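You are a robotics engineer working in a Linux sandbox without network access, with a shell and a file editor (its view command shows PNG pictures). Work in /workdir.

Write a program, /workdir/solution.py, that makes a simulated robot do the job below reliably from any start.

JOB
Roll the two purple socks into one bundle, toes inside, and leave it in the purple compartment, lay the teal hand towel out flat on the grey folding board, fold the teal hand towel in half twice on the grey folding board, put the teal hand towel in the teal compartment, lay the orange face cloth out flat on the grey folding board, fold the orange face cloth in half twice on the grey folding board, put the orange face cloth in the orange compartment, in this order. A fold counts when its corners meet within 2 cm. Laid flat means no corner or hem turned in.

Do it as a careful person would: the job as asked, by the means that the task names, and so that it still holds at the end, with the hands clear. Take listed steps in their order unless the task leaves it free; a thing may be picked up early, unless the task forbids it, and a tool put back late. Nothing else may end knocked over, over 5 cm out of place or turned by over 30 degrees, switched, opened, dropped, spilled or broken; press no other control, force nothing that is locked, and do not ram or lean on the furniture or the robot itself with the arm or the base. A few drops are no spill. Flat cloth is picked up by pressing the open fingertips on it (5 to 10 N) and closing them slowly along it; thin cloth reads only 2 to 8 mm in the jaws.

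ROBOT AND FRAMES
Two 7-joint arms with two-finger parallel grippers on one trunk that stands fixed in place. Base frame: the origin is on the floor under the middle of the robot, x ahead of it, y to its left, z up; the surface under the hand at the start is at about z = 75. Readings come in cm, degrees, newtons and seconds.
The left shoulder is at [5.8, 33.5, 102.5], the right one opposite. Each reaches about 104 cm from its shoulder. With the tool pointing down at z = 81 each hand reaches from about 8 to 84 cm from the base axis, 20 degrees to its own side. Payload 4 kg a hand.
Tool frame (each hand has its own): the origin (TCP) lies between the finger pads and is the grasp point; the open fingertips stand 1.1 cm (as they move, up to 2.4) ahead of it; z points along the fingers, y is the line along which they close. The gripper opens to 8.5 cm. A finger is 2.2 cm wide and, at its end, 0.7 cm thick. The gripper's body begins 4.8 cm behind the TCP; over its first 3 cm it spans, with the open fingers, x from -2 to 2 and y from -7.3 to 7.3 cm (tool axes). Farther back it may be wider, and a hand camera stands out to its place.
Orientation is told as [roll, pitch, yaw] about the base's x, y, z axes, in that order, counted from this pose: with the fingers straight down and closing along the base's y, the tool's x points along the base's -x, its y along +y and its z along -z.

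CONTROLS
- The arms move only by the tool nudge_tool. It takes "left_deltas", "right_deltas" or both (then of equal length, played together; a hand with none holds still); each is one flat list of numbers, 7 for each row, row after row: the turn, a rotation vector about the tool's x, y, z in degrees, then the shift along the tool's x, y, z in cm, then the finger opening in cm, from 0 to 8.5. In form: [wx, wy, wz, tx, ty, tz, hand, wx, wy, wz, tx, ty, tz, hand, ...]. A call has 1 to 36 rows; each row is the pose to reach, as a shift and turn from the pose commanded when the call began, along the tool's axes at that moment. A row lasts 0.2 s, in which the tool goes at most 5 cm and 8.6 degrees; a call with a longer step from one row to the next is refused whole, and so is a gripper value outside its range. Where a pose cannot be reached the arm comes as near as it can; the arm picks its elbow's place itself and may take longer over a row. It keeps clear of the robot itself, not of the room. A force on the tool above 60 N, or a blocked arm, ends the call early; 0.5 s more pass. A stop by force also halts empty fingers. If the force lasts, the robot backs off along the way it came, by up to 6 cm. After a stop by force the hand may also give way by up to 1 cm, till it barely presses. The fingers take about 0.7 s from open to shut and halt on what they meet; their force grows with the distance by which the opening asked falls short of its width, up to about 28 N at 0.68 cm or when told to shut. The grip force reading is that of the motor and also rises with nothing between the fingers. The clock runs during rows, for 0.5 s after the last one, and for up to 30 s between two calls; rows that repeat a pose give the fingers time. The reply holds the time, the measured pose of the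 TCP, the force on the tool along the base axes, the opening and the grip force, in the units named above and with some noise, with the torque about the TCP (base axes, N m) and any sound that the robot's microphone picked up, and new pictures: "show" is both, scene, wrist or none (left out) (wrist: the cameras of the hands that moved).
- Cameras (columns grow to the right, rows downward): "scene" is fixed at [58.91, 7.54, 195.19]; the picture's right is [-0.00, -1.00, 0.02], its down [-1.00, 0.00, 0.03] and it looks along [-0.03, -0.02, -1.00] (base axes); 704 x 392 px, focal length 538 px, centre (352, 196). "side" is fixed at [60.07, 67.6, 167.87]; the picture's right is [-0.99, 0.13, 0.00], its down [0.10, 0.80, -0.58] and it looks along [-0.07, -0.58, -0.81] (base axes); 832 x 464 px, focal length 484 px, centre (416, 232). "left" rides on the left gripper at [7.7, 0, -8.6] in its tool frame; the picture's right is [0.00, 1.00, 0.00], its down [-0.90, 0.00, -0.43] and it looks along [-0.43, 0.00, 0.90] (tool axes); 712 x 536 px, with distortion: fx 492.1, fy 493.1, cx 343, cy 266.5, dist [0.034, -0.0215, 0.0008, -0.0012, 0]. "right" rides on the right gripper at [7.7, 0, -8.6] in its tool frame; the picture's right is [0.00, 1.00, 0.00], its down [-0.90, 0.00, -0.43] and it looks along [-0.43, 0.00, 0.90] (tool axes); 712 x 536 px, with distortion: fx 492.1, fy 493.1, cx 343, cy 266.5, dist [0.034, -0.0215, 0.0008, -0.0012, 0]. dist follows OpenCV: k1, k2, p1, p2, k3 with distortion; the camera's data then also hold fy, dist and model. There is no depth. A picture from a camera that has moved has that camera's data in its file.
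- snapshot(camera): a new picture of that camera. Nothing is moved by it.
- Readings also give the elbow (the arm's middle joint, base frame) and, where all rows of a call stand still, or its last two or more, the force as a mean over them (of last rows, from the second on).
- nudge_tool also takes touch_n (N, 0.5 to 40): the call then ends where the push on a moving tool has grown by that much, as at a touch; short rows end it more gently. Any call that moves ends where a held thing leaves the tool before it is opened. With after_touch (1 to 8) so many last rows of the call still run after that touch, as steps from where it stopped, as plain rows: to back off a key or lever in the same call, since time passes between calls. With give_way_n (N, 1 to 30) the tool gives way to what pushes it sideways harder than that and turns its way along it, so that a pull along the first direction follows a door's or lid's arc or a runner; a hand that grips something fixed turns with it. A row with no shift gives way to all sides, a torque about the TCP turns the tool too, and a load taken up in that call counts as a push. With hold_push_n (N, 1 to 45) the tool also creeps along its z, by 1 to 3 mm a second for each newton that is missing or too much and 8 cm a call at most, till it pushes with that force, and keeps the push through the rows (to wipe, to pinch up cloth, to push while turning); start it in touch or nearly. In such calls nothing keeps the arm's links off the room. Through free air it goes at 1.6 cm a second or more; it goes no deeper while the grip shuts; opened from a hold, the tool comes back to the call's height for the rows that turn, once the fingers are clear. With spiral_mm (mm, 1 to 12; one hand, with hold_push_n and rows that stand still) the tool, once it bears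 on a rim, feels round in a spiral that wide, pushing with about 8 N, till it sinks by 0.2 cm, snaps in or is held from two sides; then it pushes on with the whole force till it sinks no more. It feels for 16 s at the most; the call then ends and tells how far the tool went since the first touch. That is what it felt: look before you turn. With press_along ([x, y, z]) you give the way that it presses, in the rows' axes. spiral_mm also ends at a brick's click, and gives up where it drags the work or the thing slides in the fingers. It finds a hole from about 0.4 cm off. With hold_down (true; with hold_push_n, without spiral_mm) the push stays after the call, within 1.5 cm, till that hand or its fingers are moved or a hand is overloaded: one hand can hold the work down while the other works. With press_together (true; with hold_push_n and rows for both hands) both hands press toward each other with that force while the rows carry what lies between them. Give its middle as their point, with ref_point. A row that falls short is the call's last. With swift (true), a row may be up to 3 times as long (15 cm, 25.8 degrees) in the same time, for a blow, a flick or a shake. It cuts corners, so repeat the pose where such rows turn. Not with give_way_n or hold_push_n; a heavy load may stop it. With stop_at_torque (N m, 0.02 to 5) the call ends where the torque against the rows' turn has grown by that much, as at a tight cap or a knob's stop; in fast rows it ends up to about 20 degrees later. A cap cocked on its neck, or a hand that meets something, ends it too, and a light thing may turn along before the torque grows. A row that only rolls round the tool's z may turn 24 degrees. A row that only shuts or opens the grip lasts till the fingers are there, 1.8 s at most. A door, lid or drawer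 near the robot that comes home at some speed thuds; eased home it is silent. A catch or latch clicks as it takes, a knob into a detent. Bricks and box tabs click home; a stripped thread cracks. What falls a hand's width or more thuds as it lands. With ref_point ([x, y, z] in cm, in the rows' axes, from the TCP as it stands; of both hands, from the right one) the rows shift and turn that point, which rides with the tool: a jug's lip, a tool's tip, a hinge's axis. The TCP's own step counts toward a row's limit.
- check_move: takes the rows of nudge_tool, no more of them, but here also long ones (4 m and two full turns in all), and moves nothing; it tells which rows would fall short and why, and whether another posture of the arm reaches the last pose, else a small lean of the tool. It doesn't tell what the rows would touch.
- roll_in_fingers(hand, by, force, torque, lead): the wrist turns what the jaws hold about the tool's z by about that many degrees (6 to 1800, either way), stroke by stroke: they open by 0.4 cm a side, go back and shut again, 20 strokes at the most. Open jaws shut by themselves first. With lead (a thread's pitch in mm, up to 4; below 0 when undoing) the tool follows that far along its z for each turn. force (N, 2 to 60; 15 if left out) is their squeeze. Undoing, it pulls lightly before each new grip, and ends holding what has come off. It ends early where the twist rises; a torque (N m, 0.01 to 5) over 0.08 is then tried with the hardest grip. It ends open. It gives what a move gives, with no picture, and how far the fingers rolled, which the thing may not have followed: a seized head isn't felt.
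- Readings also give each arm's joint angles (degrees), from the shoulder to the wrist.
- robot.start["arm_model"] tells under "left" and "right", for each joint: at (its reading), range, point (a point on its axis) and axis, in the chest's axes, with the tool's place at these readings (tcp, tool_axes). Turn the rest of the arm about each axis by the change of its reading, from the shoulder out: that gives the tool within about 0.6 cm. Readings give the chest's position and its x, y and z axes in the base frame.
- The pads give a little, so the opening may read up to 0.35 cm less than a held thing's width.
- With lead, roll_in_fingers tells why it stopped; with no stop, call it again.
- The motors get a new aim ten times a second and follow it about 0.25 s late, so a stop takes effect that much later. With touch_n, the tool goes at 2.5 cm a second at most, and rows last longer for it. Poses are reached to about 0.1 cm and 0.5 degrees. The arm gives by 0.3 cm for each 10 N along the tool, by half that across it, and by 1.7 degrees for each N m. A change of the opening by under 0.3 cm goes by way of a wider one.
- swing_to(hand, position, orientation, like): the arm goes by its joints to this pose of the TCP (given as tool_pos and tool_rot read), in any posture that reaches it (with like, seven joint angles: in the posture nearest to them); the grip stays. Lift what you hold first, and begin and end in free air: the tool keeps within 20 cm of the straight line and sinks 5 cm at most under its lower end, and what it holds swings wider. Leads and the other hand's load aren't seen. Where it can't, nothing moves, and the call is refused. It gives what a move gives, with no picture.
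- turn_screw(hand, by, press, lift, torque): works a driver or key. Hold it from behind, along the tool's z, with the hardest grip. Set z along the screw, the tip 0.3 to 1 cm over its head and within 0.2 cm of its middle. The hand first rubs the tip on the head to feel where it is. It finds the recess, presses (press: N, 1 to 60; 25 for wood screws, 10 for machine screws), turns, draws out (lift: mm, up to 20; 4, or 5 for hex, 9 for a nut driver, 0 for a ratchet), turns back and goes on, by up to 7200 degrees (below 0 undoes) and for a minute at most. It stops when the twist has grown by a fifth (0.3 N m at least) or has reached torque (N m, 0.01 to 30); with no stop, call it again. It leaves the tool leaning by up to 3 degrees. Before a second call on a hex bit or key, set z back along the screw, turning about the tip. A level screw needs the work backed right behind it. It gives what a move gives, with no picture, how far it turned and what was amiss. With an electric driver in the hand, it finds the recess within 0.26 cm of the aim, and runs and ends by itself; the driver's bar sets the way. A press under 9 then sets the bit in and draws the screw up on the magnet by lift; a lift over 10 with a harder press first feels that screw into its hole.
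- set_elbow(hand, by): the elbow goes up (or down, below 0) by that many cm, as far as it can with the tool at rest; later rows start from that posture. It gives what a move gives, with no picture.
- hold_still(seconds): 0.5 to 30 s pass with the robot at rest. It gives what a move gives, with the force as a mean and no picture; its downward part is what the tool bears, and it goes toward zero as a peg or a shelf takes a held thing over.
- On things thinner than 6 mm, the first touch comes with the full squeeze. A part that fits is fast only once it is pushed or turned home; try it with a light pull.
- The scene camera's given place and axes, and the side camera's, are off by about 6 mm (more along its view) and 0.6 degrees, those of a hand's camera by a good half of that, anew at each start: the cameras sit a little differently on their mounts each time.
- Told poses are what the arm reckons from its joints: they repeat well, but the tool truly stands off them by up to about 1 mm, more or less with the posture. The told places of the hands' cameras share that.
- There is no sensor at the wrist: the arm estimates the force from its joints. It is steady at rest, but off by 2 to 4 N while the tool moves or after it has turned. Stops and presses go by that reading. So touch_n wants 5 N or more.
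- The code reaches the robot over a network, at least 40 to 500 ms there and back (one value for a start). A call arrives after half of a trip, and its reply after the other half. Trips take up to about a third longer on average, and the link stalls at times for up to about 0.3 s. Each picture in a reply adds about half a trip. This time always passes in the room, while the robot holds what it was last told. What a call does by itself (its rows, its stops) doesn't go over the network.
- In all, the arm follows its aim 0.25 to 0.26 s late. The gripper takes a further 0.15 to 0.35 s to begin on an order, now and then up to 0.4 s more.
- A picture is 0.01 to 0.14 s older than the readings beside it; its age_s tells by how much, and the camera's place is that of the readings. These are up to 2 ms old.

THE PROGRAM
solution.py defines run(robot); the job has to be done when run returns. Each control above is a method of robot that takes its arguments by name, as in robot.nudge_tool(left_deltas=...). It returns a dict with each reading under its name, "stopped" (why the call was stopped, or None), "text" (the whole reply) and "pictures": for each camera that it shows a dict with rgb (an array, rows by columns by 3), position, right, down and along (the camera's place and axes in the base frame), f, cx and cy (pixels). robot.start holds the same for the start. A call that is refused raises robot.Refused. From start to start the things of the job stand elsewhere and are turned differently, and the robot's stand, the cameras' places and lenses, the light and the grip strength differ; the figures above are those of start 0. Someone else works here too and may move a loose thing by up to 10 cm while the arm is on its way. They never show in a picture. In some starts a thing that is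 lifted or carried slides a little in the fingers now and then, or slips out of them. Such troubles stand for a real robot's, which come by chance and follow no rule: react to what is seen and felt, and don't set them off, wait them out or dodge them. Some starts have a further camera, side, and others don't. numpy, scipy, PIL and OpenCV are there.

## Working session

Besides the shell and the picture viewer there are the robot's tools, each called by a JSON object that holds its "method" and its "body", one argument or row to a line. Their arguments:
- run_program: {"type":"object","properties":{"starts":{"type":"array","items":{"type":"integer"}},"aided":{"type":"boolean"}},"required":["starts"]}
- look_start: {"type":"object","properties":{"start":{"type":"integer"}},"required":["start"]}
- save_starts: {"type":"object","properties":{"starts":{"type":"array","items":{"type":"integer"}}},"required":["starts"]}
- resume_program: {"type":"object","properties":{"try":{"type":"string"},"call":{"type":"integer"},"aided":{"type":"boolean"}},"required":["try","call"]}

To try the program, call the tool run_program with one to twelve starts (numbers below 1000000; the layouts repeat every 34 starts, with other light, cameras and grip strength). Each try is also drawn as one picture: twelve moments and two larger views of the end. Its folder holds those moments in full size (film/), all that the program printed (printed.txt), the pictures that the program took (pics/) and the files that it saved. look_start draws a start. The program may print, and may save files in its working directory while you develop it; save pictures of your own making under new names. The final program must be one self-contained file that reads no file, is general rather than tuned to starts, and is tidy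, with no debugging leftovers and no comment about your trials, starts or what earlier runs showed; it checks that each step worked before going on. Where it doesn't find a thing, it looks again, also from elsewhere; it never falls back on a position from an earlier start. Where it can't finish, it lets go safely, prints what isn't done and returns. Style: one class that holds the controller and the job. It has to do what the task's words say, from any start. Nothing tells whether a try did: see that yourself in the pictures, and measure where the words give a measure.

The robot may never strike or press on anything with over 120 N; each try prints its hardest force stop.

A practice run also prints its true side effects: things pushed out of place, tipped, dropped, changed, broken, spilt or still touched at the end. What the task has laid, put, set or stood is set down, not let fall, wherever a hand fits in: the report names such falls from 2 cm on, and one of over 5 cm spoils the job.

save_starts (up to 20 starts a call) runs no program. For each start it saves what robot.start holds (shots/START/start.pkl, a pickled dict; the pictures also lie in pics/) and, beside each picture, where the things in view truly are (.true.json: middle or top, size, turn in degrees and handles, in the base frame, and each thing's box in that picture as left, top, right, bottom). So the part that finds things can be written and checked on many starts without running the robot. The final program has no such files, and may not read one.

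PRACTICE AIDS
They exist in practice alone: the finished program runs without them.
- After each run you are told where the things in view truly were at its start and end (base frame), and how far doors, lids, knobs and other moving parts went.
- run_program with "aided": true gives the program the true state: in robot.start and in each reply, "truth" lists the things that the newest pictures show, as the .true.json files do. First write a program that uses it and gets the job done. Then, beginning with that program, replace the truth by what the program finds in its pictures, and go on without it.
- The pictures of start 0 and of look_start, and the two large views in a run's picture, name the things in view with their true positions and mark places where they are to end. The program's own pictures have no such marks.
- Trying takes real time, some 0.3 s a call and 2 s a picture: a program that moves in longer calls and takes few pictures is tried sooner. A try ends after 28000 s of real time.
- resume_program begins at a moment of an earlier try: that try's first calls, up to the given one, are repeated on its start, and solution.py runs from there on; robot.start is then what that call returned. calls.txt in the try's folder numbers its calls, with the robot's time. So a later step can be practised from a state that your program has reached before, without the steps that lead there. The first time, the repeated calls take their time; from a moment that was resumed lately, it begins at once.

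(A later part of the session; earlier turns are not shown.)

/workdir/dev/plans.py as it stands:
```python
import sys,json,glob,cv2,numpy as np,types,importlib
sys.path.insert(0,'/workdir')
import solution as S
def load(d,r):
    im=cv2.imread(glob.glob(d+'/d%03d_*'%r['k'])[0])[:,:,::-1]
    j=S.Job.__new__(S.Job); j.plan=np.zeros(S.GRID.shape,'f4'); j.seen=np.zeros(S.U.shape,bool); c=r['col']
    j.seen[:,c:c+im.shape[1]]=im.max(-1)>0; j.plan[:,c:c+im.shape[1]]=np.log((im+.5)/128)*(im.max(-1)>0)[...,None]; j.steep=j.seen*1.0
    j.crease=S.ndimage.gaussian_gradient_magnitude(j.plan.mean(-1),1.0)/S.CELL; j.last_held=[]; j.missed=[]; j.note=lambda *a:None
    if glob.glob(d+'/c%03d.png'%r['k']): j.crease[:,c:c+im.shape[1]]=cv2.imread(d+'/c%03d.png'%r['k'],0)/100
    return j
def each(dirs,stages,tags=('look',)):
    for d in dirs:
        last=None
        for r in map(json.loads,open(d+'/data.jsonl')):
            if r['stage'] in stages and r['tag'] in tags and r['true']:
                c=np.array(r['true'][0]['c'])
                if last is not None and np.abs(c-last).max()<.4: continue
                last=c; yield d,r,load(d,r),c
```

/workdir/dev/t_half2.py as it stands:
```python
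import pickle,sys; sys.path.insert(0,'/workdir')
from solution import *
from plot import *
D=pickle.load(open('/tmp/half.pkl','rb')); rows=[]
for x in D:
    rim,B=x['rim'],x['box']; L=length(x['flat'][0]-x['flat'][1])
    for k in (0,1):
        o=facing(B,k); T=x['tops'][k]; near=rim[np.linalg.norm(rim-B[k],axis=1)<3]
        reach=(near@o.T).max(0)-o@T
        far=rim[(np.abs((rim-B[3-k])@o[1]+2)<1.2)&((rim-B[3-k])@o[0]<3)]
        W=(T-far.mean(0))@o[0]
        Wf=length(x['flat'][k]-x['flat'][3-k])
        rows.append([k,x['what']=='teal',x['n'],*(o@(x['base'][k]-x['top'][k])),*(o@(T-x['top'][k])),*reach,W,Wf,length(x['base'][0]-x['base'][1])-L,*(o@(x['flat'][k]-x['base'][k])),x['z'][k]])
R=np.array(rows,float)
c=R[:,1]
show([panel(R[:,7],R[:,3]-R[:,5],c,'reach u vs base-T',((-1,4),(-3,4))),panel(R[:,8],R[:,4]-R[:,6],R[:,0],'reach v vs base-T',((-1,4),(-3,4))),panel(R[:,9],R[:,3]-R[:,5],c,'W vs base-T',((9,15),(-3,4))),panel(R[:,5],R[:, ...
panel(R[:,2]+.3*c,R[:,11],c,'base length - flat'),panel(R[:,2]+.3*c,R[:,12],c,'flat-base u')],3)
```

```bash
cd /workdir/dev; cat e_cloth.py g_job.py
```

```text
    # Laying a cloth flat

    def cloth(self, colour):
        """The mask of the cloth where it lies on the board, or None."""
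        parts = blobs(self.coloured(colour) & AT_BOARD, 40)
        return parts[0] if parts else None

    def corners(self, colour, mask):
        """The pointed places of an outline, each with the chance that it is one of the cloth's own corners.

        An own corner is square, lies far out, has plain cloth behind it and no deep shadow beside it, as a fold has.
        """
        rim, found = outline(mask), []
        creases = GRID[morph(mask, cv2.MORPH_ERODE, 0.5) & (self.crease > 0.3)]
        unseen = GRID[morph(mask, cv2.MORPH_DILATE, 0.3) & ~(self.seen & AT_BOARD)]
        tangent, light = np.roll(rim, -4, 0) - np.roll(rim, 4, 0), ndimage.gaussian_filter(self.plan.mean(-1), 0.7)
        outward = np.cross(tangent / (np.linalg.norm(tangent, axis=1)[:, None] + 1e-9), UP)
        shade = light[cell(rim + 0.2 * outward)] - light[cell(rim + 0.9 * outward)]
        ahead, behind = np.roll(rim, -18, 0) - rim, np.roll(rim, 18, 0) - rim
        angles = np.degrees(np.arctan2(np.cross(ahead, behind)[:, 2], (ahead * behind).sum(1))) % 360
        middle = GRID[mask].mean(0)
        for i in np.flatnonzero((angles == ndimage.minimum_filter1d(angles, 31, mode='wrap')) & (angles < 140)):
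            around, beside = np.roll(rim, -i, 0) - rim[i], np.roll(shade, -i)
            edges = [unit(around[s * 28] - around[s * 6]) for s in (1, -1)]
            spread, point = (abs(wrap(heading(a) - heading(b))) for a, b in (edges, around[[5, -5]]))
            plain = np.sort(np.r_[np.linalg.norm(creases - rim[i], axis=1), [6.0] * 9])[8]
            cut = (np.linalg.norm(unseen - rim[i], axis=1) < 1.5).any()
            odds = (0.86 + 0.56 * min(plain, 3.5) + 5.5 * length(rim[i] - middle) / np.hypot(*CLOTH_SIZE[colour]) - 1.3 * cut
                    - 0.011 * abs(spread - 86) - 0.035 * point - 1.8 * (np.median(beside[12:42]) + np.median(beside[-42:-12])))
            found.append({'index': i, 'place': rim[i], 'inward': unit(edges[0] + edges[1]), 'plain': plain, 'held': False,
                          'hems': [heading(around[s * 50] - around[s * 6]) for s in (1, -1)], 'merit': 1 / (1 + np.exp(-odds))})
        return found

    def fetch(self, colour):
        """Lift the cloth out of the tray, or from where it lies, and trail it onto the board."""
        for attempt in range(5):
            place = self.find_heap(colour)
            if place is None:
                continue
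            hand = self.nearer_hand(place)
            self.look_at(hand, place + vec(0, 6 * SIDE[hand], 0), 0.5, 34)
            shown = self.coloured(colour)
            parts = [m for m in blobs(shown, 40) if length(GRID[m].mean(0) - place) < 15]
            if not parts:
                continue
            points = GRID[morph(parts[0], cv2.MORPH_ERODE, 2.6 + 0.5 * attempt)]
            if not len(points):
                continue
            spot = points[np.argmax(points @ way(heading(-at(np.sign(points.mean(0)), 0))))]
            if self.pinch({hand: (at(spot, FLOOR + 0.6), attitude(90 * SIDE[hand]), 4.0, 0 * UP)}, (colour, shown)):
                self.trail(hand, colour)
                return
            self.let_go([hand])
        raise GaveUp(f'the {colour} cloth could not be picked up')

    def find_heap(self, colour):
        """Roughly where a cloth lies away from the board and the compartments."""
        sorter = np.mean(list(self.bins.values()), (0, 1))
        elsewhere = np.linalg.norm(GRID - sorter, axis=-1) > 27
        hand = self.nearer_hand(-sorter)
        self.look_at(hand, vec(0, 41 * SIDE[hand], 0), 0.5, 40)
        parts = blobs(self.coloured(colour) & elsewhere, 40)
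        return GRID[parts[0]].mean(0) if parts else None

    def trail(self, hand, colour):
        """Let the cloth hang from one hand, then lay it across the board, low end first."""
        other = HANDS[hand == 'left']
        self.travel({other: self.park(other)})
        hang, side = np.hypot(*CLOTH_SIZE[colour]) - 4, SIDE[hand]
        axes, start = attitude(90 * side, 20, -90 * side), self.tip(hand)
        end = min(hang / 2 - 1, 17.0)
        path = [at(start, max(start[2], 18)), vec(-2, start[1], hang), vec(-2, (end - hang + 5) * side, hang + 1)]
        laying = [vec(-2, (end - hang + 7) * side, hang - 6), vec(-2, (end - 6) * side, 7), vec(-2, end * side, 1.2)]
        self.move({hand: [self.fit(hand, p, axes) for p in path] + [(), ()] + [self.fit(hand, p, axes) for p in laying]})
        self.last_held, self.missed = [self.tip(hand)], []
        self.let_go([hand], 4.0)

    def misses(self, place):
        return sum(length(place - p) < 4 for p in self.missed)

    def pick_pair(self, colour, mask):
        """Two corners by which to hang the cloth, at best the ends of a long edge; and whether that edge lies free."""
        rim, (long, short) = outline(mask), CLOTH_SIZE[colour]
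        corners = [c for c in self.corners(colour, mask) if -MAT[0] - 3 < c['place'][0] < MAT[0] + 1]
        nearly_flat = area(mask) > 0.78 * long * short
        for place in self.last_held if corners and not nearly_flat else []:
            corner = min(corners, key=lambda c: length(c['place'] - place) - 3 * c['merit'])
            corner['held'] |= length(corner['place'] - place) < 7
        curtain = len(self.last_held) == 2
        diagonal = curtain and length(self.last_held[0] - self.last_held[1]) > long - 2
        best = (-np.inf, None)
        for one in corners:
            for other in corners:
                chord = other['place'] - one['place']
                span, along = length(chord), unit(chord)
                arc = np.roll(rim, -one['index'], 0)[:(other['index'] - one['index']) % len(rim)]
                if length(chord + 4.2 * (other['inward'] - one['inward'])) < 14 or 2 * len(arc) > len(rim):
                    continue
                misfit, held = abs(0.1 * len(arc) - long), one['held'] + other['held']
                edge = misfit < 4 and np.abs(np.cross(arc - one['place'], along)[:, 2]).max() < 4.5
                score = (0, 0.6 * diagonal, -4)[held] - 0.14 * min(misfit, 15) - 2.5 * np.clip(span - long - nearly_flat, 0, 2)
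                score += 2.3 * curtain * along[1] ** 2 - 0.9 * (long > short + 5 and abs(span - short) < 2.5)
                for corner, course in ((one, heading(chord)), (other, heading(-chord))):
                    score += 3 * corner['merit'] - 0.03 * min([45] + [abs(wrap(hem - course)) for hem in corner['hems']])
                    score -= 1.5 * self.misses(corner['place']) + 0.25 * nearly_flat * max(4.5 - corner['plain'], 0)
                if score > best[0]:
                    best = score, (one, other, edge)
        return best[1]

    def edge_grip(self, point, inward, yaw, depth, cant, sideways=None):
        """A grip with one finger off the cloth's edge at point and the other on the cloth."""
        spare = 0.9
        axes = tilt(heading(inward), cant) @ attitude(yaw, 0 if sideways is None else 12, 0 if sideways is None else heading(sideways))
        return at(point + (depth - spare) / 2 * inward, 0.25), axes, depth + spare, (depth + spare) / 2 * inward

    def spread(self, colour, one, other, edge):
        """Hang the cloth taut between both hands and lay it down like a curtain."""
        long, short = CLOTH_SIZE[colour]
        inward = heading(other['place'] - one['place']) + 90
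        held = dict(zip(HANDS, sorted((one, other), key=lambda c: -c['place'][1])))
        line, grips = heading(held['left']['place'] - held['right']['place']), {}
        for h, corner in held.items():
            yaw, along, misses = line - 90 + 90 * SIDE[h], line + 90 + 90 * SIDE[h], self.misses(corner['place'])
            bend = min((wrap(hem - along) for hem in corner['hems']), key=abs)
            if edge and corner['merit'] > 0.6 and corner['plain'] > 3.5 and abs(bend) < 30 and not misses:
                grips[h] = self.edge_grip(corner['place'] + 1.6 * way(along + bend), way(inward + bend), yaw + bend, 2.4, 4, way(along + bend))
            else:
                spot = corner['place'] + (4.2 + 0.7 * misses) * corner['inward']
                grips[h] = at(spot, 0.6), attitude(yaw, 12, along), min(4.8 + 1.5 * misses, 8), 0 * UP
        gap = length(grips['left'][0] - grips['right'][0])
        for h, (tip, axes, width, shift) in grips.items():
            grips[h] = tip, tilt(line + 90 + 90 * SIDE[h], np.clip(3 * (20 - gap), 0, 18)) @ axes, width, shift

        def carry(*stations, **options):
            return self.move({h: [self.fit(h, centre + SIDE[h] * span / 2 * way(line),
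                                           attitude(line - 90 + 90 * SIDE[h], np.clip(72 - 3 * span, 12, 30), line + 90 + 90 * SIDE[h]))
                                  for centre, line, span in stations] + [()] for h in HANDS}, **options)

        if self.pinch(grips, (colour, self.coloured(colour))):
            self.move({h: [(self.pos(h) + 3 * UP,), (), ()] for h in HANDS}, step=1.5)
        if not all(map(self.holds, HANDS)):
            self.missed += [held[h]['place'] for h in HANDS if not self.holds(h)]
            self.move({h: [(self.pos(h) - np.clip(self.tip(h)[2] - 1.5, 0, 2.5) * self.holds(h) * UP,)] for h in HANDS})
            self.let_go(HANDS, 4.5)
            return
        centre, span = (self.tip('left') + self.tip('right')) / 2, max(length(self.tip('left') - self.tip('right')) - 2, 14)
        hang, v = short - 1.5 if edge else short + 5, np.clip(self.local(60, 0, 0)[1], long / 2 - 19.5, 19.5 - long / 2) * 0.7
        high = vec(4, v, hang + 6)
        carry((at(centre, 9), line, span), ((at(centre, 9) + high) / 2, (line + 90) / 2, span), (high, 90, span))
        most = long - 2.5 if edge else np.hypot(long, short) - 5
        if all(map(self.holds, HANDS)) and most > span:
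            self.move({h: [(self.pos(h) + vec(0, SIDE[h] * (most - span) / 2, 0),)] for h in HANDS}, step=0.4, touch_n=5, retries=0)
        span = length(self.tip('left') - self.tip('right'))
        self.note('span', span)
        for h in HANDS:
            if self.holds(h) and not all(map(self.holds, HANDS)):
                self.trail(h, colour)
                return
        end = -12.5 if edge else -11.0
        profile = ((11.5, hang + 5), (11.5, hang), (-2.5, 9.5), (end + 2, 2.6), (end, 0.7))
        carry(*[(vec(u, v, z), 90, min(span - 1, 36)) for u, z in profile], step=3)
        self.last_held, self.missed = [vec(end, v + SIDE[h] * span / 2, 0) for h in HANDS], []
        self.let_go(HANDS, 3.6, vec(-1.8, 0, 0))

    def lies_flat(self, colour, mask):
        """Whether the cloth shows whole with sharp corners, square to the board, long side across, and all on the board."""
        long, short = CLOTH_SIZE[colour]
        corners, rim = box(mask), outline(mask)
        sides = np.linalg.norm(corners - np.roll(corners, -1, 0), axis=1)
        blunt = []
        for corner in corners:
            around = np.roll(rim, -np.argmin(np.linalg.norm(rim - corner, axis=1)), 0) - corner
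            blunt.append(abs(wrap(heading(around[22]) - heading(around[-22]))))
        self.note('sides', sides, area(mask), np.array(blunt), corners[:, :2].ravel())
        return (area(mask) > 0.955 * long * short and np.abs(sides - (long, short, long, short)).max() < 1.4 and max(blunt) < 112
                and abs(wrap(heading(corners[0] - corners[1]) - 90)) < 12 and corners[:, 0].max() < 15
                and (np.abs(corners[:, :2]) < np.add(MAT, 0.6)).all())

    def flatten(self, colour):
        """Spread the cloth until it lies flat; gives its corners."""
        for _ in range(30):
            self.look(0.5)
            mask = self.cloth(colour)
            if mask is None:
                self.fetch(colour)
            elif self.lies_flat(colour, mask):
                self.last_held, self.missed = [], []
                return box(mask)
            else:
                pair = self.pick_pair(colour, mask)
                if pair is None or len(self.missed) > 3:
                    self.shake_out(colour, mask)
                else:
                    self.spread(colour, *pair)
        raise GaveUp(f'the {colour} cloth could not be laid flat')

    def shake_out(self, colour, mask):
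        """Lift the cloth by one corner and trail it anew."""
        corner = max(self.corners(colour, mask), key=lambda c: c['merit'] - 0.4 * self.misses(c['place']) - 0.1 * max(c['place'][0] - 13, 0))
        misses = self.misses(corner['place'])
        spot = corner['place'] + (4.2 + 0.7 * misses) * corner['inward']
        hand = self.nearer_hand(spot, 0 * UP)
        other = HANDS[hand == 'left']
        self.travel({other: self.park(other)})
        if self.pinch({hand: (at(spot, 0.6), attitude(90 * SIDE[hand]), min(4.8 + 1.5 * misses, 8), 0 * UP)}):
            self.trail(hand, colour)
        else:
            self.missed.append(corner['place'])
            self.let_go([hand], 4.5)


    # The job

    def put_socks_away(self):
        self.stow_socks(*self.roll_socks(*self.stack_socks()))

    def put_cloth_away(self, colour):
        stay = HANDS.index(self.nearer_hand(self.bins[colour].mean(0)))
        for tries_left in range(3, -1, -1):
            gap = self.fold(colour, self.flatten(colour), stay)
            if gap < (self.P['accept'] if tries_left else 4) and self.stow_cloth(colour, stay):
                return
        raise GaveUp(f'the {colour} cloth could not be folded and put in its compartment')

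    def clear_hands(self):
        """Set down on the board whatever is held and take both hands out of the way."""
        holding = [h for h in HANDS if self.holds(h)]
        if holding:
            self.move({h: [self.fit(h, vec(-4, 10 * SIDE[h], z), self.rot(h)) for z in (max(self.tip(h)[2], 10), 2)] for h in holding})
            self.let_go(holding, 6.0)
        self.travel({h: self.park(h) for h in HANDS})

    def run(self):
        left = ['the purple socks', 'the teal hand towel', 'the orange face cloth']
        try:
            self.survey()
            self.find_sorter()
            self.put_socks_away()
            left.pop(0)
            for colour in CLOTH_SIZE:
                self.put_cloth_away(colour)
                left.pop(0)
        except (GaveUp, self.robot.Refused) as trouble:
            print(f'Stopped: {trouble}. Not done: {", ".join(left)}.')
        if self.bins:
            self.clear_hands()
```

```bash
cd /workdir/dev; cat f_fold.py
```

```text
    # Folding

    def top_corner(self, mask, corner, outward):
        """The corner of the uppermost layer, bounded by the shadows along its hems, near a corner of the outline."""
        near = mask & (np.linalg.norm(GRID - corner, axis=-1) < 11)
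        crease = ndimage.gaussian_filter(self.crease, 1.0)
        plain = near & (crease < np.median(crease[near]) + 0.125)
        middle = blobs(morph(plain, cv2.MORPH_OPEN, 1.3), 5)
        if not middle:
            return corner - 5 * outward
        points = GRID[ndimage.binary_dilation(middle[0], iterations=12, mask=plain)]
        return points[np.argmax(points @ outward)] + 0.4 * outward

    def layer_corners(self, mask, expected, drag, outward):
        """Where the corners of a pile of layers lie, the lowest first.

        The uppermost is seen; the others follow it by their shares in drag, and are bounded by the outline.
        outward holds the two directions in which the pile's corner faces.
        """
        rim, diagonal = outline(mask), unit(outward.sum(0))
        corner = rim[np.argmax(rim @ diagonal)]
        layers = expected + np.outer(drag, self.top_corner(mask, corner, diagonal) - expected[-1])
        for direction in outward:
            reach, out = np.max(rim[np.linalg.norm(rim - corner, axis=1) < 3.0] @ direction) - 0.1, layers @ direction
            bounded = np.minimum(out[:-1], reach)
            if reach > out.max() + 0.6:
                bounded[np.argmax(out[:-1])] = reach - 0.2
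            layers[:-1] += np.outer(bounded - out[:-1], direction)
        return layers

    def turn_over(self, grips, goals, cant, height):
        """Carry the held edges in an arc to their goals and brush them down; whether they stayed in the fingers."""
        carry, release = {}, {}
        for h, goal in goals.items():
            start = at(self.tip(h), 0)
            course, rise = unit(goal - start), length(goal - start) / 2
            level = tilt(heading(course), -cant) @ grips[h][1]
            carry[h] = [self.fit(h, start + f * (goal - start) + (z * rise + f * height) * UP, tilt(heading(course), -cant * f) @ level)
                        for f, z in ((0.08, 0.3), (0.3, 0.72), (0.55, 0.82), (0.8, 0.52), (0.95, 0.16), (1, 0))] + [()]
            point, axes = self.fit(h, at(goal + 4.2 * course, height - 0.2), level, 5.0)
            release[h] = [(None, None, 5.0), (), (), (point, axes), (point + 0.5 * course + 2 * UP,), (point + 6 * UP,)]
        self.move(carry, step=2.5)
        held = all(map(self.holds, goals))
        self.note('put')
        self.move(release, step=2.2)
        return held

    def stroke(self, strokes, z):
        """Slide the upper layers along with closed fingertips; strokes: for each hand the corner, its facing and its shift."""
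        poses = {}
        for h, (corner, outward, shift) in strokes.items():
            spot = corner - (3.2 + 4 * (outward @ shift < -0.7) * (np.abs(outward @ shift) > 0.7 * length(shift))) @ outward
            poses[h] = self.fit(h, at(spot, z), attitude(90 * SIDE[h], 12 * (len(strokes) - 1), -90 * SIDE[h]))
        self.travel({h: (poses[h][0] + 4 * UP, poses[h][1], 0) if h in poses else self.park(h) for h in HANDS})
        self.move({h: [poses[h]] for h in poses}, step=1.5)
        self.move({h: [()] * 4 + [(self.pos(h) + shift + 0.5 * unit(shift),), (), ()] for h, (_, _, shift) in strokes.items()},
                  step=0.4, hold_push_n=self.P['push'])
        self.move({h: [(self.pos(h) + 1 * UP,), (self.pos(h) + 6 * UP,)] for h in poses})

    def fold_first(self, colour, flat, lead):
        """Bring the two far corners onto the near ones, shifted by lead; whether both were held all the way."""
        grips, goals = {}, {}
        for h, (far, near, far_other, near_other) in zip(HANDS, (flat[[3, 0, 2, 1]], flat[[2, 1, 3, 0]])):
            inward, along = unit(near - far), unit(far_other - far)
            grips[h] = self.edge_grip(far + 1.6 * along, inward, wrap(heading(inward) - 180) + 90 * SIDE[h], 2.7, 4, along)
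            goals[h] = near + lead + 1.6 * unit(near_other - near) - 3.1 * inward
        if not self.pinch(grips, (colour, self.coloured(colour))):
            self.let_go(HANDS)
            return False
        self.note('pinched')
        return self.turn_over(grips, goals, 4, 1.7)

    def true_up_first(self, colour, flat, lead):
        """Stroke the halved cloth till its corners meet; gives the pair of corners at each end, or None."""
        pairs = [np.array([corner, corner]) for corner in flat[:2]]
        for strokes_left in range(4, -1, -1):
            self.look(1.0, (flat[0] + vec(2, -1.5, 0), flat[1] + vec(2, 1.5, 0)), 36)
            mask = self.cloth(colour)
            if mask is None or not self.has_size(mask, colour, (1, 0.5)):
                return None
            strokes = {}
            for k, h in enumerate(HANDS):
                lower, upper = pairs[k] = self.layer_corners(mask, pairs[k], (0, 1), facing(flat, k))
                if length(lower + lead - upper) > (0.7 if strokes_left > 2 else 1.0):
                    strokes[h] = upper, facing(flat, k), lower + lead - upper
            gap = max(map(widest, pairs))
            self.note('first', np.array(pairs)[..., :2].ravel(), gap)
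            if gap > 6:
                return None
            if not strokes or not strokes_left:
                return pairs if gap < 1.9 else None
            self.stroke(strokes, 0.9)

    def has_size(self, mask, colour, shares):
        """Whether a mask is an oblong whose sides are about these shares of the cloth's."""
        corners, sides = box(mask), np.multiply(CLOTH_SIZE[colour], shares)
        found = np.linalg.norm(corners - np.roll(corners, -1, 0), axis=1).reshape(2, 2).mean(0)
        return np.abs(found - sides).max() < 3.5 and area(mask) > 0.85 * np.prod(found)

    def fold_second(self, colour, flat, pairs, stay):
        """Bring one end of the halved cloth onto the other (stay: 0 where the left end stays, 1 for the right)."""
        way_of, hand, other = self.P['second'], HANDS[1 - stay], HANDS[stay]
        ends = [pair.mean(0) - way_of['aside'] * facing(flat, k)[0] for k, pair in enumerate(pairs)]
        inward = unit(ends[stay] - ends[1 - stay])
        start, goal = (ends[k] + ((pairs[k][0] - ends[k]) @ inward) * inward for k in (1 - stay, stay))
        grips = {hand: self.edge_grip(start, inward, wrap(heading(inward) + 90, 150 * SIDE[hand], 180), 3.6, 8)}
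        shown = self.coloured(colour)
        self.travel({other: self.park(other)})
        if not self.pinch(grips, (colour, shown)):
            self.let_go([hand])
            return False
        self.note('pinched')
        self.turn_over(grips, {hand: goal - 2.6 * inward}, 8, 2.6)
        return True

    def true_up_second(self, colour, flat, pairs, stay):
        """Stroke the quartered cloth till its four corners meet; gives the widest gap between them."""
        hand, outward = HANDS[stay], facing(flat, stay)
        lower, upper = pairs[stay]
        skew = (facing(flat, 1 - stay) @ (pairs[1 - stay][1] - pairs[1 - stay][0]) + (0, 1.85)) @ outward
        layers, drag = np.array([lower, upper, lower + skew, lower]), (0, 0, 1, 1)
        shifts = [vec(a, b) @ outward for a in np.arange(-4, 4.1, 0.2) for b in np.arange(-4, 4.1, 0.2)]

        def drag_of(shift):
            return DRAG_OUT if shift @ outward[1] > -0.3 else DRAG_BACK

        for strokes_left in range(2, -1, -1):
            self.look_at(hand, lower - (2, 3) @ outward, 1.6, 36)
            mask = self.cloth(colour)
            if mask is None or not self.has_size(mask, colour, (0.5, 0.5)):
                return np.inf
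            layers = self.layer_corners(mask, layers, drag, outward)
            shift = min(shifts, key=lambda s: widest(layers + np.outer(drag_of(s), s)) + 0.1 * length(s))
            gap, drag = widest(layers), drag_of(shift)
            self.note('second', layers[:, :2].ravel(), gap, shift)
            if gap < 1.3 or gap > 6 or widest(layers + np.outer(drag, shift)) > gap - 0.3 or not strokes_left:
                return gap
            self.stroke({hand: (layers[-1], outward, shift)}, 1.9)

    def fold(self, colour, flat, stay):
        """Fold the flat cloth in half twice; gives the widest gap between its corners."""
        lead = 0.9 * facing(flat, stay)[1]
        if not self.fold_first(colour, flat, lead):
            return np.inf
        for _ in range(3):
            pairs = self.true_up_first(colour, flat, lead)
            if pairs is None:
                break
            if self.fold_second(colour, flat, pairs, stay):
                return self.true_up_second(colour, flat, pairs, stay)
        return np.inf

    # Putting a cloth away

    def view_compartment(self, colour):
        """Chart a compartment from above, following it if the sorter has been moved."""
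        hand = self.nearer_hand(self.bins[colour].mean(0))
        self.look_at(hand, self.bins[colour].mean(0) + vec(0, 5 * SIDE[hand], 0), FLOOR + 0.7, 42)

    def stow_cloth(self, colour, stay):
        """Take the folded cloth by its four corners together, carry it hanging and lay it in its compartment."""
        way_of, hand = self.P['stow'], HANDS[stay]
        for _ in range(3):
            mask = self.cloth(colour)
            if mask is None or not self.has_size(mask, colour, (0.5, 0.5)):
                return False
            packet = box(mask)
            outward = facing(packet, stay)
            inward = -unit(outward.sum(0))
            spot, yaw = packet[stay] + way_of['depth'] * inward, wrap(heading(inward), 150 * SIDE[hand], 180)
            if self.pinch({hand: (at(spot, 0.2), attitude(yaw), way_of['width'], 0 * UP)}, (colour, self.coloured(colour)), push=way_of['push']):
                break
            self.let_go([hand], OPEN)
            self.look_at(hand, packet[stay] - (2, 3) @ outward, 1.6, 36)
        else:
            return False
        self.note('pinched')
        walls, tail = self.bins[colour], packet[2 + stay] - spot
        twist = wrap(heading(facing(walls, stay)[0]) - heading(outward[0]))
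        spare = max(length(walls[0] - walls[1]) - length(packet[0] - packet[1]) - 6, 0) / 2
        goal = walls.mean(0) + turn(UP, twist) @ (spot - packet.mean(0)) + (0.3, spare) @ facing(walls, stay)
        hang, swerve = length(tail), 0.7 * wrap(heading(tail) - heading(inward))
        lifting = [at(spot + f * tail, z * hang) for f, z in ((0.02, 0.25), (0.2, 0.6), (0.5, 0.9))] + [at(spot + 0.6 * tail, hang + 4)]
        self.move({hand: [self.fit(hand, p, attitude(yaw)) for p in lifting] + [()]}, step=2, show='both')
        self.note('hanging')
        tail, axes = turn(UP, twist) @ tail, attitude(yaw + twist + swerve)
        if self.holds(hand):
            self.move({hand: [self.fit(hand, at(goal + 0.75 * tail, hang + 4), axes), ()]}, step=2)
        if self.holds(hand):
            laying = ((0.75, 0.95), (0.45, 0.72), (0.22, 0.45), (0.08, 0.2), (0, 0))
            self.move({hand: [self.fit(hand, at(goal + f * tail, FLOOR + 0.4 + z * hang), axes) for f, z in laying] + [()]}, step=2, show='both')
        held = self.holds(hand)
        self.note('put')
        self.let_go([hand], way_of['open'])
        self.view_compartment(colour)
        return held
```

```bash
cd /workdir/dev; cat dev.py e8.py e10.py build.sh
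```

```text
import time, json, traceback
NAMES = {'teal': 'teal hand towel', 'orange': 'orange face cloth', 'purple': 'purple sock'}
class Dev(Job):
    def __init__(s, robot):
        s.t0 = time.time(); s.f = open('log.txt', 'w'); s.j = open('data.jsonl', 'w'); s.k = 0; s.n = 0; s.tr = {}; s.what = 'purple'; s.fresh = False; s.stage = ''
        super().__init__(robot)
        s.keep(robot.start)
    def keep(s, r):
        new = {}
        for t in r.get('truth') or []:
            new.setdefault(t['name'] + ('T' if 'top' in t else ''), []).append(t)
        s.tr.update(new)
    def L(s, p): return (np.array(p, float) - s.origin) @ s.axes
    def true(s): return [dict(c=np.round(s.L(t['own_corners']), 2).tolist(), open=t['lies_open'], top=round(t['top_z'] - s.origin[2], 2)) for t in s.tr.get(NAMES[s.what], [])]
    def log(s, *a):
        with np.printoptions(precision=1, suppress=True, linewidth=250):
            print('[%5.1f %4d #%d]' % (s.state['clock'], time.time() - s.t0, s.n), *a, file=s.f, flush=True)
    def record(s, tag, **kw):
        T = s.true(); print(json.dumps(dict(tag=tag, stage=s.stage, what=s.what, k=s.k, n=s.n, true=T, P=getattr(s, 'P', None), **kw), default=lambda x: np.asarray(x).tolist()), file=s.j, flush=True)
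        for t in T: s.log('TRUE', tag, 'd%d' % s.k, np.round(t['c'], 1).tolist(), 'open', t['open'], 'top %.1f' % t['top'])
    def note(s, tag, *a):
        s.log('NOTE', tag, *a)
        if tag == 'first' and s.true(): c = np.array(s.true()[0]['c'])[s.order]; s.log('F1ERR', (c[3] - c[0])[:2], (c[2] - c[1])[:2], 'true', c[[0, 3, 1, 2], :2].ravel())
        if tag == 'second' and s.true(): c = np.array(s.true()[0]['c'])[s.order][[1, 2, 3, 0]]; s.log('F2ERR', (c[1:] - c[0])[:, :2].ravel(), 'spread %.2f' % spreadof(c), 'true', c[:, :2].ravel())
        if tag in ('put', 'pinched', 'hanging'):
            for c, p in s.state['pictures'].items(): s.save(s.stage + tag + '_' + c, p['rgb'])
            s.record(tag, tips={h: s.tip(h) for h in HANDS}, opening={h: s.state[h + '_opening'] for h in HANDS})
    def call(s, name, **args):
        r = super().call(name, **args); s.n += 1; s.keep(r)
        hs = [h for h in HANDS if h + '_deltas' in args or args.get('hand') == h]
        o = [' .', name[:5], ','.join(k for k in args if not k.endswith('deltas'))]
        for h in hs:
            o += [len(args.get(h + '_deltas', [])) // 7, h[0], s.pos(h), 'F', np.round(r[h + '_force']).astype(int), 'o%.2f' % r[h + '_opening'], 'j', ','.join('%d' % j for j in r[h + '_joint angles'])]
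        s.log(*o)
        for l in r['text'].split('\n'):
            if l and not l.startswith(('stops so far', 'left_', 'right_', 'clock', 'chest', 'left joints', 'right joints', 'taken')): s.log('   !', l[:170])
        return r
    def save(s, tag, rgb, ext='jpg'):
        s.k += 1; cv2.imwrite('d%03d_%s.%s' % (s.k, tag, ext), np.ascontiguousarray(rgb[:, :, ::-1]))
    def save_plan(s, tag, v=0):
        s.ks = int(np.clip((64 - v - 27) / CELL, 0, 1280 - 540)); cv2.imwrite('c%03d.png' % (s.k + 1), np.clip(s.crease * 100, 0, 255).astype('u1')[:, s.ks:s.ks + 540])
        j = int(np.clip((64 - v - 27) / CELL, 0, 1280 - 540))
        s.save(s.stage + tag, (np.clip(np.exp(s.plan) * 128, 1, 255) * s.seen[..., None]).astype('u1')[:, j:j + 540], 'png'); s.record(tag, col=j)
    def look(s, *a, **k): super().look(*a, **k); s.save_plan('look')
    def look_at(s, hand, target, *a, **k): super().look_at(hand, target, *a, **k); s.save_plan('at', target[1])
    def moved(s, *a):
        m = super().moved(*a)
        if m: s.log('MOVED'); s.save_plan('moved', s.tip(a[0][0])[1])
        return m
    def pinch(s, *a, **k):
        ok = super().pinch(*a, **k)
        if not ok:
            s.log('PINCH FAILED')
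            for c, p in s.state['pictures'].items(): s.save('failed_' + c, p['rgb'])
        return ok
    def pick_pair(s, colour, mask):
        p = super().pick_pair(colour, mask)
        if p: s.log('pair', p[0]['place'][:2], '%.2f' % p[0]['merit'], p[0]['held'], p[1]['place'][:2], '%.2f' % p[1]['merit'], p[1]['held'], p[2]); s.record('pair', pair=[p[0]['place'], p[1]['place']], edge=p[2], held=s.last_held, missed=s.missed)
        return p
    def survey(s):
        super().survey()
        b = s.tr.get('grey folding boardT', [None])[0]
        s.log('SURVEY score %.2f' % s.spot_score, 'fit', np.round(s.fitted.x, 2).tolist(), 'rms %.3f' % np.sqrt(np.mean(s.fitted.fun[12:] ** 2)), len(s.fitted.fun))
        if b: s.log('BOARD ERR', np.round(s.L(b['top']), 2).tolist(), round(wrap(b['yaw'] + 90 - heading(s.axes[:, 0])), 2))
    def find_sorter(s):
        super().find_sorter()
        for c, k in s.bins.items(): s.log('BIN', c, k.mean(0)[:2], k[:, :2].ravel())
    def clear(s):
        s.pinch({'left': (vec(0, 10, .3), attitude(0), 5.5, 0 * UP), 'right': (vec(7, -10, .3), attitude(0), 5.5, 0 * UP)})
        s.move({'left': [(vec(-4, 14, 30), attitude(20, 10, 0)), (vec(-4, 66, 30), attitude(60, 20, 45)), (None, None, 5), (), ()], 'right': [(vec(-6, -18, 26), attitude(0, 10, 0)), (vec(-12, -70, 26), attitude(-30)), (None, None, 5), (), ()]})
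def true_corners(s): return np.array(s.true()[0]['c'])
def spreadof(c): return np.linalg.norm(c[:, None, :2] - c[None, :, :2], axis=-1).max()
def true_corners(s): return np.array(s.true()[0]['c'])
def spreadof(c): return np.linalg.norm(c[:, None, :2] - c[None, :, :2], axis=-1).max()
def draw(rng):
    c = lambda *a: a[rng.integers(len(a))]
    d = c(3.0, 3.6)
    return dict(lead=c(.5, 1.0), second=dict(depth=d, cant=8, short=round(d - c(1.4, 2.0), 1), aside=c(2.2, 3.5, 5.5)), push=c(2, 3), spot=c(2, 3),
                stow=dict(depth=c(2.4, 3.2), width=8.5, push=5, open=c(5.5, 4)), accept=4)
class Full(Dev):
    def stack_socks(s): s.stage = 'stack'; return super().stack_socks()
    def roll_socks(s, *a): s.stage = 'roll'; return super().roll_socks(*a)
    def stow_socks(s, *a): s.stage = 'sstow'; return super().stow_socks(*a)
    def put_cloth_away(s, colour): s.what = colour; s.log('CLOTH', colour); super().put_cloth_away(colour); s.log('DONE', colour)
    def fetch(s, colour): s.stage = 'fetch'; super().fetch(colour); s.stage = 'flat'
    def flatten(s, colour):
        s.stage = 'flat'; s.P = draw(s.rng); K = super().flatten(colour); s.log('FLAT', colour, 'P', s.P)
        if s.true(): c0 = true_corners(s); s.order = [int(np.argmin(np.linalg.norm(c0 - k, axis=1))) for k in K]
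        return K
    def fold_first(s, *a): s.stage = 'f1'; return super().fold_first(*a)
    def fold_second(s, *a): s.stage = 'f2'; return super().fold_second(*a)
    def stroke(s, strokes, z): s.record('stroke', strokes=strokes); s.log('STROKE', {h: np.round(x[1][:2], 1).tolist() for h, x in strokes.items()}); super().stroke(strokes, z)
    def stow_cloth(s, colour, stay):
        s.stage = 'stow'; ok = super().stow_cloth(colour, stay)
        if s.true(): c = true_corners(s)[s.order][[1, 2, 3, 0]]; s.log('STOWERR', ok, (c[1:] - c[0])[:, :2].ravel(), 'spread %.2f' % spreadof(c), 'at', c[0])
        return ok
    def call(s, name, **args):
        if s.state['clock'] > 1500: raise GaveUp('practice time limit')
        return super().call(name, **args)
def run(robot):
    s = Full(robot); s.rng = np.random.default_rng(int(abs(robot.start['pictures']['scene']['position'][1]) * 100))
    try: s.run(); s.log('END')
    except Exception: s.log(traceback.format_exc())
def draw(rng):
    c = lambda *a: a[rng.integers(len(a))]
    return dict(second=dict(aside=c(3.0, 4.5)), push=c(2, 3))
def draw_stow(rng):
    c = lambda *a: a[rng.integers(len(a))]
    kind = c('A', 'A', 'end', 'end', 'diag')
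    if kind == 'A': return dict(kind=kind, depth=c(3.2, 4.4), tilt=c(0, -25), height=c(1.0, 2.0), open=c(4.5, 8.5), finish='none', aside=0)
    return dict(kind=kind, depth=c(4.4, 5.4) + (kind == 'diag'), tilt=c(0, 20), height=c(1.6, 2.6), open=4.5, finish=c('none', 'sweep'), aside=c(1.5, 3.2))
class Full(Dev):
    def tc(s): return true_corners(s)[s.order] * [1, 1, 0]
    def stroke(s, strokes, z): s.record('stroke', strokes=strokes); s.log('STROKE', {h: np.round(x[2][:2], 1).tolist() for h, x in strokes.items()}); super().stroke(strokes, z)
    def note(s, tag, *a):
        if tag in ('first', 'second'): s.record(tag, est=a[0], gap=a[1])
        super().note(tag, *a)
    def fold_first(s, *a): s.stage = 'f1'; return super().fold_first(*a)
    def fold_second(s, *a): s.stage = 'f2'; return super().fold_second(*a)
    def carry(s, colour, W, packet):
        hand, out = 'right', facing(packet, 1); diagonal = -unit(out.sum(0)); rim = outline(s.cloth(colour)); corner = rim[np.argmin(rim @ diagonal)]
        corner = (corner + s.top_corner(s.cloth(colour), corner, -diagonal)) / 2
        if W['kind'] == 'A':
            inward = diagonal; spot, yaw = corner + W['depth'] * inward, wrap(heading(inward), -150, 180)
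            grip = (at(spot, 0.2), attitude(yaw), OPEN, 0.7 * inward); spot = spot + 0.7 * inward
        else:
            inward = -out[1] if W['kind'] == 'end' else diagonal
            edge = corner - W['aside'] * out[0] if W['kind'] == 'end' else corner
            edge = edge - inward * max(0, np.max((edge - rim[np.linalg.norm(rim - edge, axis=1) < 2.5]) @ inward, initial=0) - 0.2)
            yaw = wrap(heading(inward) + 90, -150, 180)
            grip = s.edge_grip(edge, inward, yaw, W['depth'], 7); spot = edge + W['depth'] * inward
        tail = packet[3] - spot
        s.record('before', W=W, spot=spot, packet=packet)
        if not s.pinch({hand: grip}):
            s.let_go([hand], 6); return False
        s.note('pinched'); hang = length(tail); swerve = wrap(heading(tail) - heading(inward))
        lifting = [at(spot + f * tail, z * hang) for f, z in ((0.02, 0.25), (0.2, 0.6), (0.5, 0.9))] + [at(spot + 0.6 * tail, hang + 3)]
        s.move({hand: [s.fit(hand, p, attitude(yaw)) for p in lifting] + [()]}, step=2.3, show='both' if s.rng.random() < .3 else None); s.note('hanging')
        twist = wrap(180 - heading(out[0])); goal = vec(-11, -13, 0) + turn(UP, twist) @ (spot - packet[1]); tail = turn(UP, twist) @ tail; e = unit(tail)
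        axes = attitude(yaw + twist + (0.7 * swerve if W['kind'] != 'end' else 0)); last = tilt(heading(inward) + twist, W['tilt']) @ axes
        path = [(at(goal + tail, hang + 3), axes), (at(goal + tail, hang + 0.5), axes), (at(goal + 0.5 * tail, 0.75 * hang), axes), (at(goal + 0.22 * tail, 0.42 * hang + 1), last),
                (at(goal + 0.06 * tail, W['height'] + 1.3), last), (at(goal, W['height']), last)]
        s.move({hand: [s.fit(hand, *p) for p in path] + [()]}, step=2, show='wrist'); s.note('put'); s.record('goal', goal=goal, twist=twist)
        p, z = s.pos(hand), s.rot(hand)[:, 2]; back = -turn(UP, twist) @ inward
        rest = [(p - 3 * z,), (p - 3 * z + 4 * UP,)]
        if W['finish'] == 'sweep':
            q = s.fit(hand, at(goal + 4.0 * back, 2.7), axes, W['open']); rest = [q, (q[0] + 0.5 * back + 2 * UP,), (q[0] + 6 * UP,)]
        s.move({hand: [(p, None, W['open']), (), (), ()] + rest}, step=2.2)
        return True
    def see(s, colour):
        s.look_at('right', vec(-9, -10, 0), 1.6, 36); c = s.tc(); s.log('PACKET', (c[[2, 3, 0]] - c[1])[:, :2].ravel(), 'spread %.2f' % spreadof(c))
        m = s.cloth(colour)
        return None if m is None or not s.has_size(m, colour, (.5, .5)) else box(m)
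    def cycle(s, colour, rng):
        s.stage = 'flat'; s.P = draw(rng); K = s.flat = s.flatten(colour); s.log('FLAT', colour, 'P', s.P)
        s.order = [int(np.argmin(np.linalg.norm(true_corners(s) - k, axis=1))) for k in K]
        if len(set(s.order)) < 4: s.shake_out(colour, s.cloth(colour)); return
        if s.fold(colour, K, 1) > 6 or spreadof(s.tc()) > 4: return
        packet = box(s.cloth(colour)); s.stage = 'stow'; bad = 0
        while s.state['clock'] < s.limit:
            s.carry(colour, draw_stow(rng), packet)
            packet = s.see(colour); s.record('after')
            if packet is None or spreadof(s.tc()) > 5.5: return
            c = s.tc()[[1, 2, 3, 0]]
            shift = min((vec(a, b, 0) for a in np.arange(-4, 4.1, .25) for b in np.arange(-4, 0.6, .25)), key=lambda d: widest(c + np.outer(DRAG_OUT, d)) + .1 * length(d))
            if widest(c) > 2 and widest(c + np.outer(DRAG_OUT, shift)) < widest(c) - .7:
                s.stroke({'right': (c[3], facing(packet, 1), shift)}, 1.9); packet = s.see(colour); s.record('stroked')
                if packet is None: return
            bad = bad + 1 if spreadof(s.tc()) > 3.2 else 0
            if bad > 1 and s.state['clock'] < s.limit - 250: return
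    def call(s, name, **args):
        if s.state['clock'] > s.limit + 45: raise GaveUp('practice time limit')
        return super().call(name, **args)
def run(robot):
    s = Full(robot); s.limit = 800; rng = s.rng = np.random.default_rng(int(abs(robot.start['pictures']['scene']['position'][1]) * 100))
    try:
        s.survey(); s.find_sorter(); s.clear(); colour = s.what = 'teal' if rng.random() < .5 else 'orange'
        s.P = draw(rng); s.stage = 'fetch'; s.fetch(colour)
        while s.state['clock'] < s.limit: s.cycle(colour, rng)
        s.log('END')
    except Exception: s.log(traceback.format_exc())
#!/bin/bash
cd /workdir/dev; cat a_head.py b_arm.py c_see.py d_socks.py e_cloth.py f_fold.py $( [ -f g_job.py ] && echo g_job.py ) dev.py $@ > ../solution.py
```

```bash
cd /workdir/dev; cat fake.py t_fake3.py; echo ------; cat t_bin.py; echo ------; ls t_half*; cat t_half3.py 2>/dev/null || cat t_half2.py; ls -t | head -50
```

```text
"""kinematic stand-in for the robot, to catch coding errors before a real try"""
import sys,os; sys.path.insert(0,'/workdir/dev')
from truth import *
import cv2
from scipy.spatial.transform import Rotation as Rot
R0=np.diag([-1.,1,-1])
class Refused(Exception): pass
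G=np.array([128,135,143.])
def col(a,b,l=0): return tuple(float(x) for x in np.clip((G+4)*np.exp([a+l,l,b+l])-4,0,255))
TEAL,ORANGE,PURPLE=col(-.42,-.05,-.08),col(.41,-.55,-.06),col(.21,.34,-.5)
def rect(u,v,a,b): return [(u-a/2,v-b/2),(u+a/2,v-b/2),(u+a/2,v+b/2),(u-a/2,v+b/2)]
BASE=[(col(.21,-.37),rect(0,0,38,44)),(col(0,0),rect(0,0,36,42)),(col(-.57,-.06,-.2),rect(7.6,-40.3,16.6,30.8)),(col(.52,-.78),rect(-9.6,-33.1,16.6,16.3)),(col(.3,.45,-.6),rect(-9.6,-48.8,16.6,13.9))]
SOCK=np.array([(-17,-11.4),(-12,-13),(5,-1.6),(5,21),(-3.3,21),(-3.3,2.8),(-16.6,-6.2)])
class Fake:
    Refused=Refused
    def __init__(s,i):
        s.start=start(i); T=truth(i); s.start['truth']=[t for k,v in T.items() for t in (v.values() if k=='purple sock' else [v])]
        s.st={k:v for k,v in s.start.items() if k!='pictures'}; s.b=T['grey folding boardT']; s.polys=[]; s.hook=None; s.lean=[]
    def pic(s,h):
        if h not in('left','right'): return s.start['pictures'][h]
        R=Rot.from_euler('xyz',s.st[h+'_tool_rot'],degrees=True).as_matrix()@R0; c=dict(s.start['pictures'][h]); c['dist']=np.zeros(5)
        c['position']=np.array(s.st[h+'_tool_pos'])+R@[7.7,0,-8.6]; c['right']=R@[0,1,0]; c['down']=R@[-.9026,0,-.4305]; c['along']=R@[-.4305,0,.9026]
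        T=np.full((800,1600,3),col(.28,-.38,-.4),'u1'); a=np.radians(s.b['yaw']+90); A=np.array([[np.cos(a),np.sin(a)],[-np.sin(a),np.cos(a)]])
        for k,P in BASE+s.polys: cv2.fillPoly(T,[np.round((np.array(P)[:,::-1]+(80,40))*10).astype('i4')],k)
        x,y=np.meshgrid((np.arange(712)-c['cx'])/c['f'],(np.arange(536)-c['cy'])/c['fy']); d=x[...,None]*c['right']+y[...,None]*c['down']+c['along']
        p=c['position']+[.2,-.2,0]; t=(76.2-p[2])/np.minimum(d[...,2],-1e-3); P=((p+t[...,None]*d)[...,:2]-s.b['top'][:2])@A.T
        c['rgb']=cv2.remap(T,((P[...,1]+80)*10).astype('f4'),((P[...,0]+40)*10).astype('f4'),1); return c
    def joints(s,h):
        R=Rot.from_euler('xyz',s.st[h+'_tool_rot'],degrees=True).as_matrix()@R0; g=1 if h=='left' else -1
        y=(np.degrees(np.arctan2(R[1,1],R[0,1]))-90)*g; s.st[h+'_joint angles']=[0,30,-20,80,0,70,150-((y+30)%360-30)]
    def swing_to(s,hand,position,orientation,like):
        s.st[hand+'_tool_pos']=position; s.st[hand+'_tool_rot']=orientation; s.joints(hand); return dict(s.st,text='',pictures={})
    def nudge_tool(s,show=None,**a):
        hs=[h for h in('left','right') if h+'_deltas' in a]; stop=None
        assert len({len(a[h+'_deltas']) for h in hs})==1
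        for h in hs:
            D=np.array(a[h+'_deltas']).reshape(-1,7); assert len(D)<=36 and np.isfinite(D).all()
            m=3 if a.get('swift') else 1; E=np.vstack([np.zeros(7),D]); Q=Rot.from_rotvec(E[:,:3],degrees=True)
            assert np.linalg.norm(np.diff(E[:,3:6],axis=0),axis=1).max()<=5*m and np.degrees((Q[:-1].inv()*Q[1:]).magnitude()).max()<=8.6*m
            if 'touch_n' in a: D=D[:max(1,len(D)*4//10)]; Q=Q[:len(D)+1]; stop='stopped in row %d'%len(D)
            R=Rot.from_euler('xyz',s.st[h+'_tool_rot'],degrees=True).as_matrix()@R0
            s.st[h+'_tool_pos']=(np.array(s.st[h+'_tool_pos'])+R@D[-1,3:6]).tolist(); s.st[h+'_tool_rot']=Rot.from_matrix(R@Q[-1].as_matrix()@R0).as_euler('xyz',degrees=True).tolist(); s.st[h+'_opening']=max(D[-1,6],.4); s.joints(h)
        s.st['clock']+=len(D)*.2+.8
        return dict(s.st,text='',stopped=stop,pictures={h:s.pic(h) for h in (hs if show else [])})
    def snapshot(s,camera): return dict(s.st,text='',pictures={camera:s.pic(camera)})
import sys,os; sys.path.insert(0,'/workdir/dev'); sys.path.insert(0,'/workdir')
os.makedirs('/tmp/t',exist_ok=True); os.chdir('/tmp/t')
from fake import *; import solution as S
r=Fake(int(sys.argv[1])); r.polys=[]
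s=S.Full(r); s.limit=300; rng=s.rng=np.random.default_rng(int(sys.argv[2])); s.survey(); s.find_sorter()
col=sys.argv[3]; s.what=col; L=S.CLOTH_SIZE[col][0]; C={'teal':TEAL,'orange':ORANGE}[col]
K=np.array([(-14,L/2,0),(-14,-L/2,0),(10.5,-L/2,0),(10.5,L/2,0)]); cur=[K]
s.true=lambda:[dict(c=cur[0].tolist(),open=1,top=1)]
r.polys=[(C,rect(-1.75,0,24.5,L))]
def after(name,c,p):
    f=getattr(s,name)
    def g(*a,**k):
        x=f(*a,**k); cur[0]=c; r.polys=[(C,p)]; return x
    setattr(s,name,g)
after('fold_first',K[[0,1,1,0]]+[[0,0,0],[0,0,0],[1,0,0],[1,0,0]],rect(-8,0,12.5,L))
after('fold_second',K[[1,1,1,1]]+[[0,2.5,0],[0,0,0],[1,0,0],[0,0,0]],rect(-8,-L/4,12.5,L/2))
s.cycle(col,rng); print(s.state['clock'])
------
from plans import *
from solution import *
import re
def bins(d):
    return {m.group(1):np.c_[np.array(m.group(2).split(),float).reshape(4,2),np.zeros(4)] for m in re.finditer(r'BIN (\w+) \[[^\]]*\] \[([^\]]*)\]',open(d+'/log.txt').read())}
def within(corners,margin):
    sides=[(a,unit(np.cross(UP,b-a))) for a,b in zip(corners,np.roll(corners,-1,0))]
    return np.min([(GRID-a)@n for a,n in sides],0)>margin
def packet(j,col,walls):
    red,blue,light=j.tints()
    pale=light+2.5*red if col=='teal' else light+blue+0.7*(blue-red)
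    inside=within(walls,0.3)&j.seen
    core=np.linalg.norm(GRID-walls.mean(0)-vec(0,-2*(col=='teal'),0),axis=-1)<3.5
    level=np.median(pale[core])
    parts=blobs(morph((pale>level-(0.25 if col=='teal' else 0.42))&inside,cv2.MORPH_OPEN,.35),30)
    return (parts[0] if parts else inside&False),pale-level
if __name__=='__main__':
  ims=[]
  for d in sorted(glob.glob('/workdir/runs/%s_start*'%sys.argv[1])):
    R=[r for r in map(json.loads,open(d+'/data.jsonl')) if 'col' in r]; B=bins(d)
    for i,r in enumerate(R):
        if r['stage']!='stow' or r['tag']!='at' or not r['true'] or np.array(r['true'][0]['c'])[:,1].max()>-24: continue
        col=r['what']; j=load(d,r); mask,p=packet(j,col,B[col])
        im=np.repeat(np.clip(170+p*130,0,255).astype('u1')[...,None],3,2); im[mask&~morph(mask,cv2.MORPH_ERODE,.1)]=(0,0,255); y=60 if col=='teal' else 235; ims.append(im[y:y+210,860:1220])
  while len(ims)%5: ims.append(ims[0]*0)
  cv2.imwrite('/workdir/pics/m.jpg',np.vstack([np.hstack(ims[i:i+5]) for i in range(0,len(ims),5)]))
------
t_half.py
t_half2.py
t_half3.py
import pickle,sys,itertools; sys.path.insert(0,'/workdir')
from solution import *
D=pickle.load(open('/tmp/half.pkl','rb'))
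def run(share,dead,w0,w1,vis,rad,W0=11.85,gain=1.7,show=False):
    E=[]
    for x in D:
        rim,B=x['rim'],x['box']
        if x['n']==0: prev=[None,None]
        for k in (0,1):
            o=facing(B,k); T=x['tops'][k]; near=rim[np.linalg.norm(rim-B[k],axis=1)<rad]
            reach=(near@o.T).max(0)-o@T
            W=(T-rim[(np.abs((rim-B[3-k])@o[1]+2)<1.2)&((rim-B[3-k])@o[0]<3)].mean(0))@o[0]
            if prev[k] is None: base=x['flat'][k]-.15*o[0]; w=w0
            else:
                d=T-prev[k][1]; base=prev[k][0]+share*max(length(d)-dead,0)*unit(d); w=w1 if length(d)>.4 else 0
            e=o@(base-T); e[0]+=w*(gain*(W0-W)-e[0])
            e=np.where(reach>vis,reach-.05,np.minimum(e,reach+.1))
            base=T+np.linalg.solve(o[:,:2],e)@np.eye(3)[:2]; prev[k]=base,T
            err=e-o@(x['base'][k]-x['top'][k]); E.append(np.r_[x['n'],k,err,o@(x['base'][k]-x['top'][k])])
            if show and np.abs(err).max()>1.0: print(x['name'],x['n'],k,np.round(e,1),'true',np.round(E[-1][4:],1),'reach',np.round(reach,1),'Terr',np.round(o@(T-x['top'][k]),1),'z%.1f'%x['z'][k])
    E=np.array(E); E=E[np.abs(E[:,4:]).max(1)<2.5]
    return [np.round(np.percentile(np.abs(E[m][:,2:4]),[68,90],axis=0).T.ravel(),2) for m in (E[:,0]==0,E[:,0]>0)]
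base=dict(share=.55,dead=.5,w0=.25,w1=.5,vis=.5,rad=3)
print(run(**base))
for k,vs in dict(share=(0,.3,.8),dead=(0,1),w0=(0,.5),w1=(0,.25,.8),vis=(.3,.7,1),rad=(1.5,2.2,4)).items():
    for v in vs: print(k,v,run(**dict(base,**{k:v})))
run(**base,show=True)
t_stack.py
t_bin.py
t_half3.py
ana11.py
t_half2.py
plot.py
t_half.py
ana10.py
ana9.py
ana8.py
ana7.py
t_fake3.py
e10.py
a_head.py
f_fold.py
f_fold_old.txt
t_top3.py
t_end.py
crop3.py
ana6.py
dev.py
t_fake2.py
e9.py
b_arm.py
ana5.py
show_top.py
t_top2.py
ana4.py
ana3.py
t_fake.py
e8.py
g_job.py
e_cloth.py
old
t_fit3.py
t_fit2.py
t_fit.py
t_set.py
c_see.py
e7.py
table.py
mk_table.py
build.sh
t_top.py
crop2.py
ana2.py
t_choice.py
sheet2.py
t_pair.py
e6.py
```

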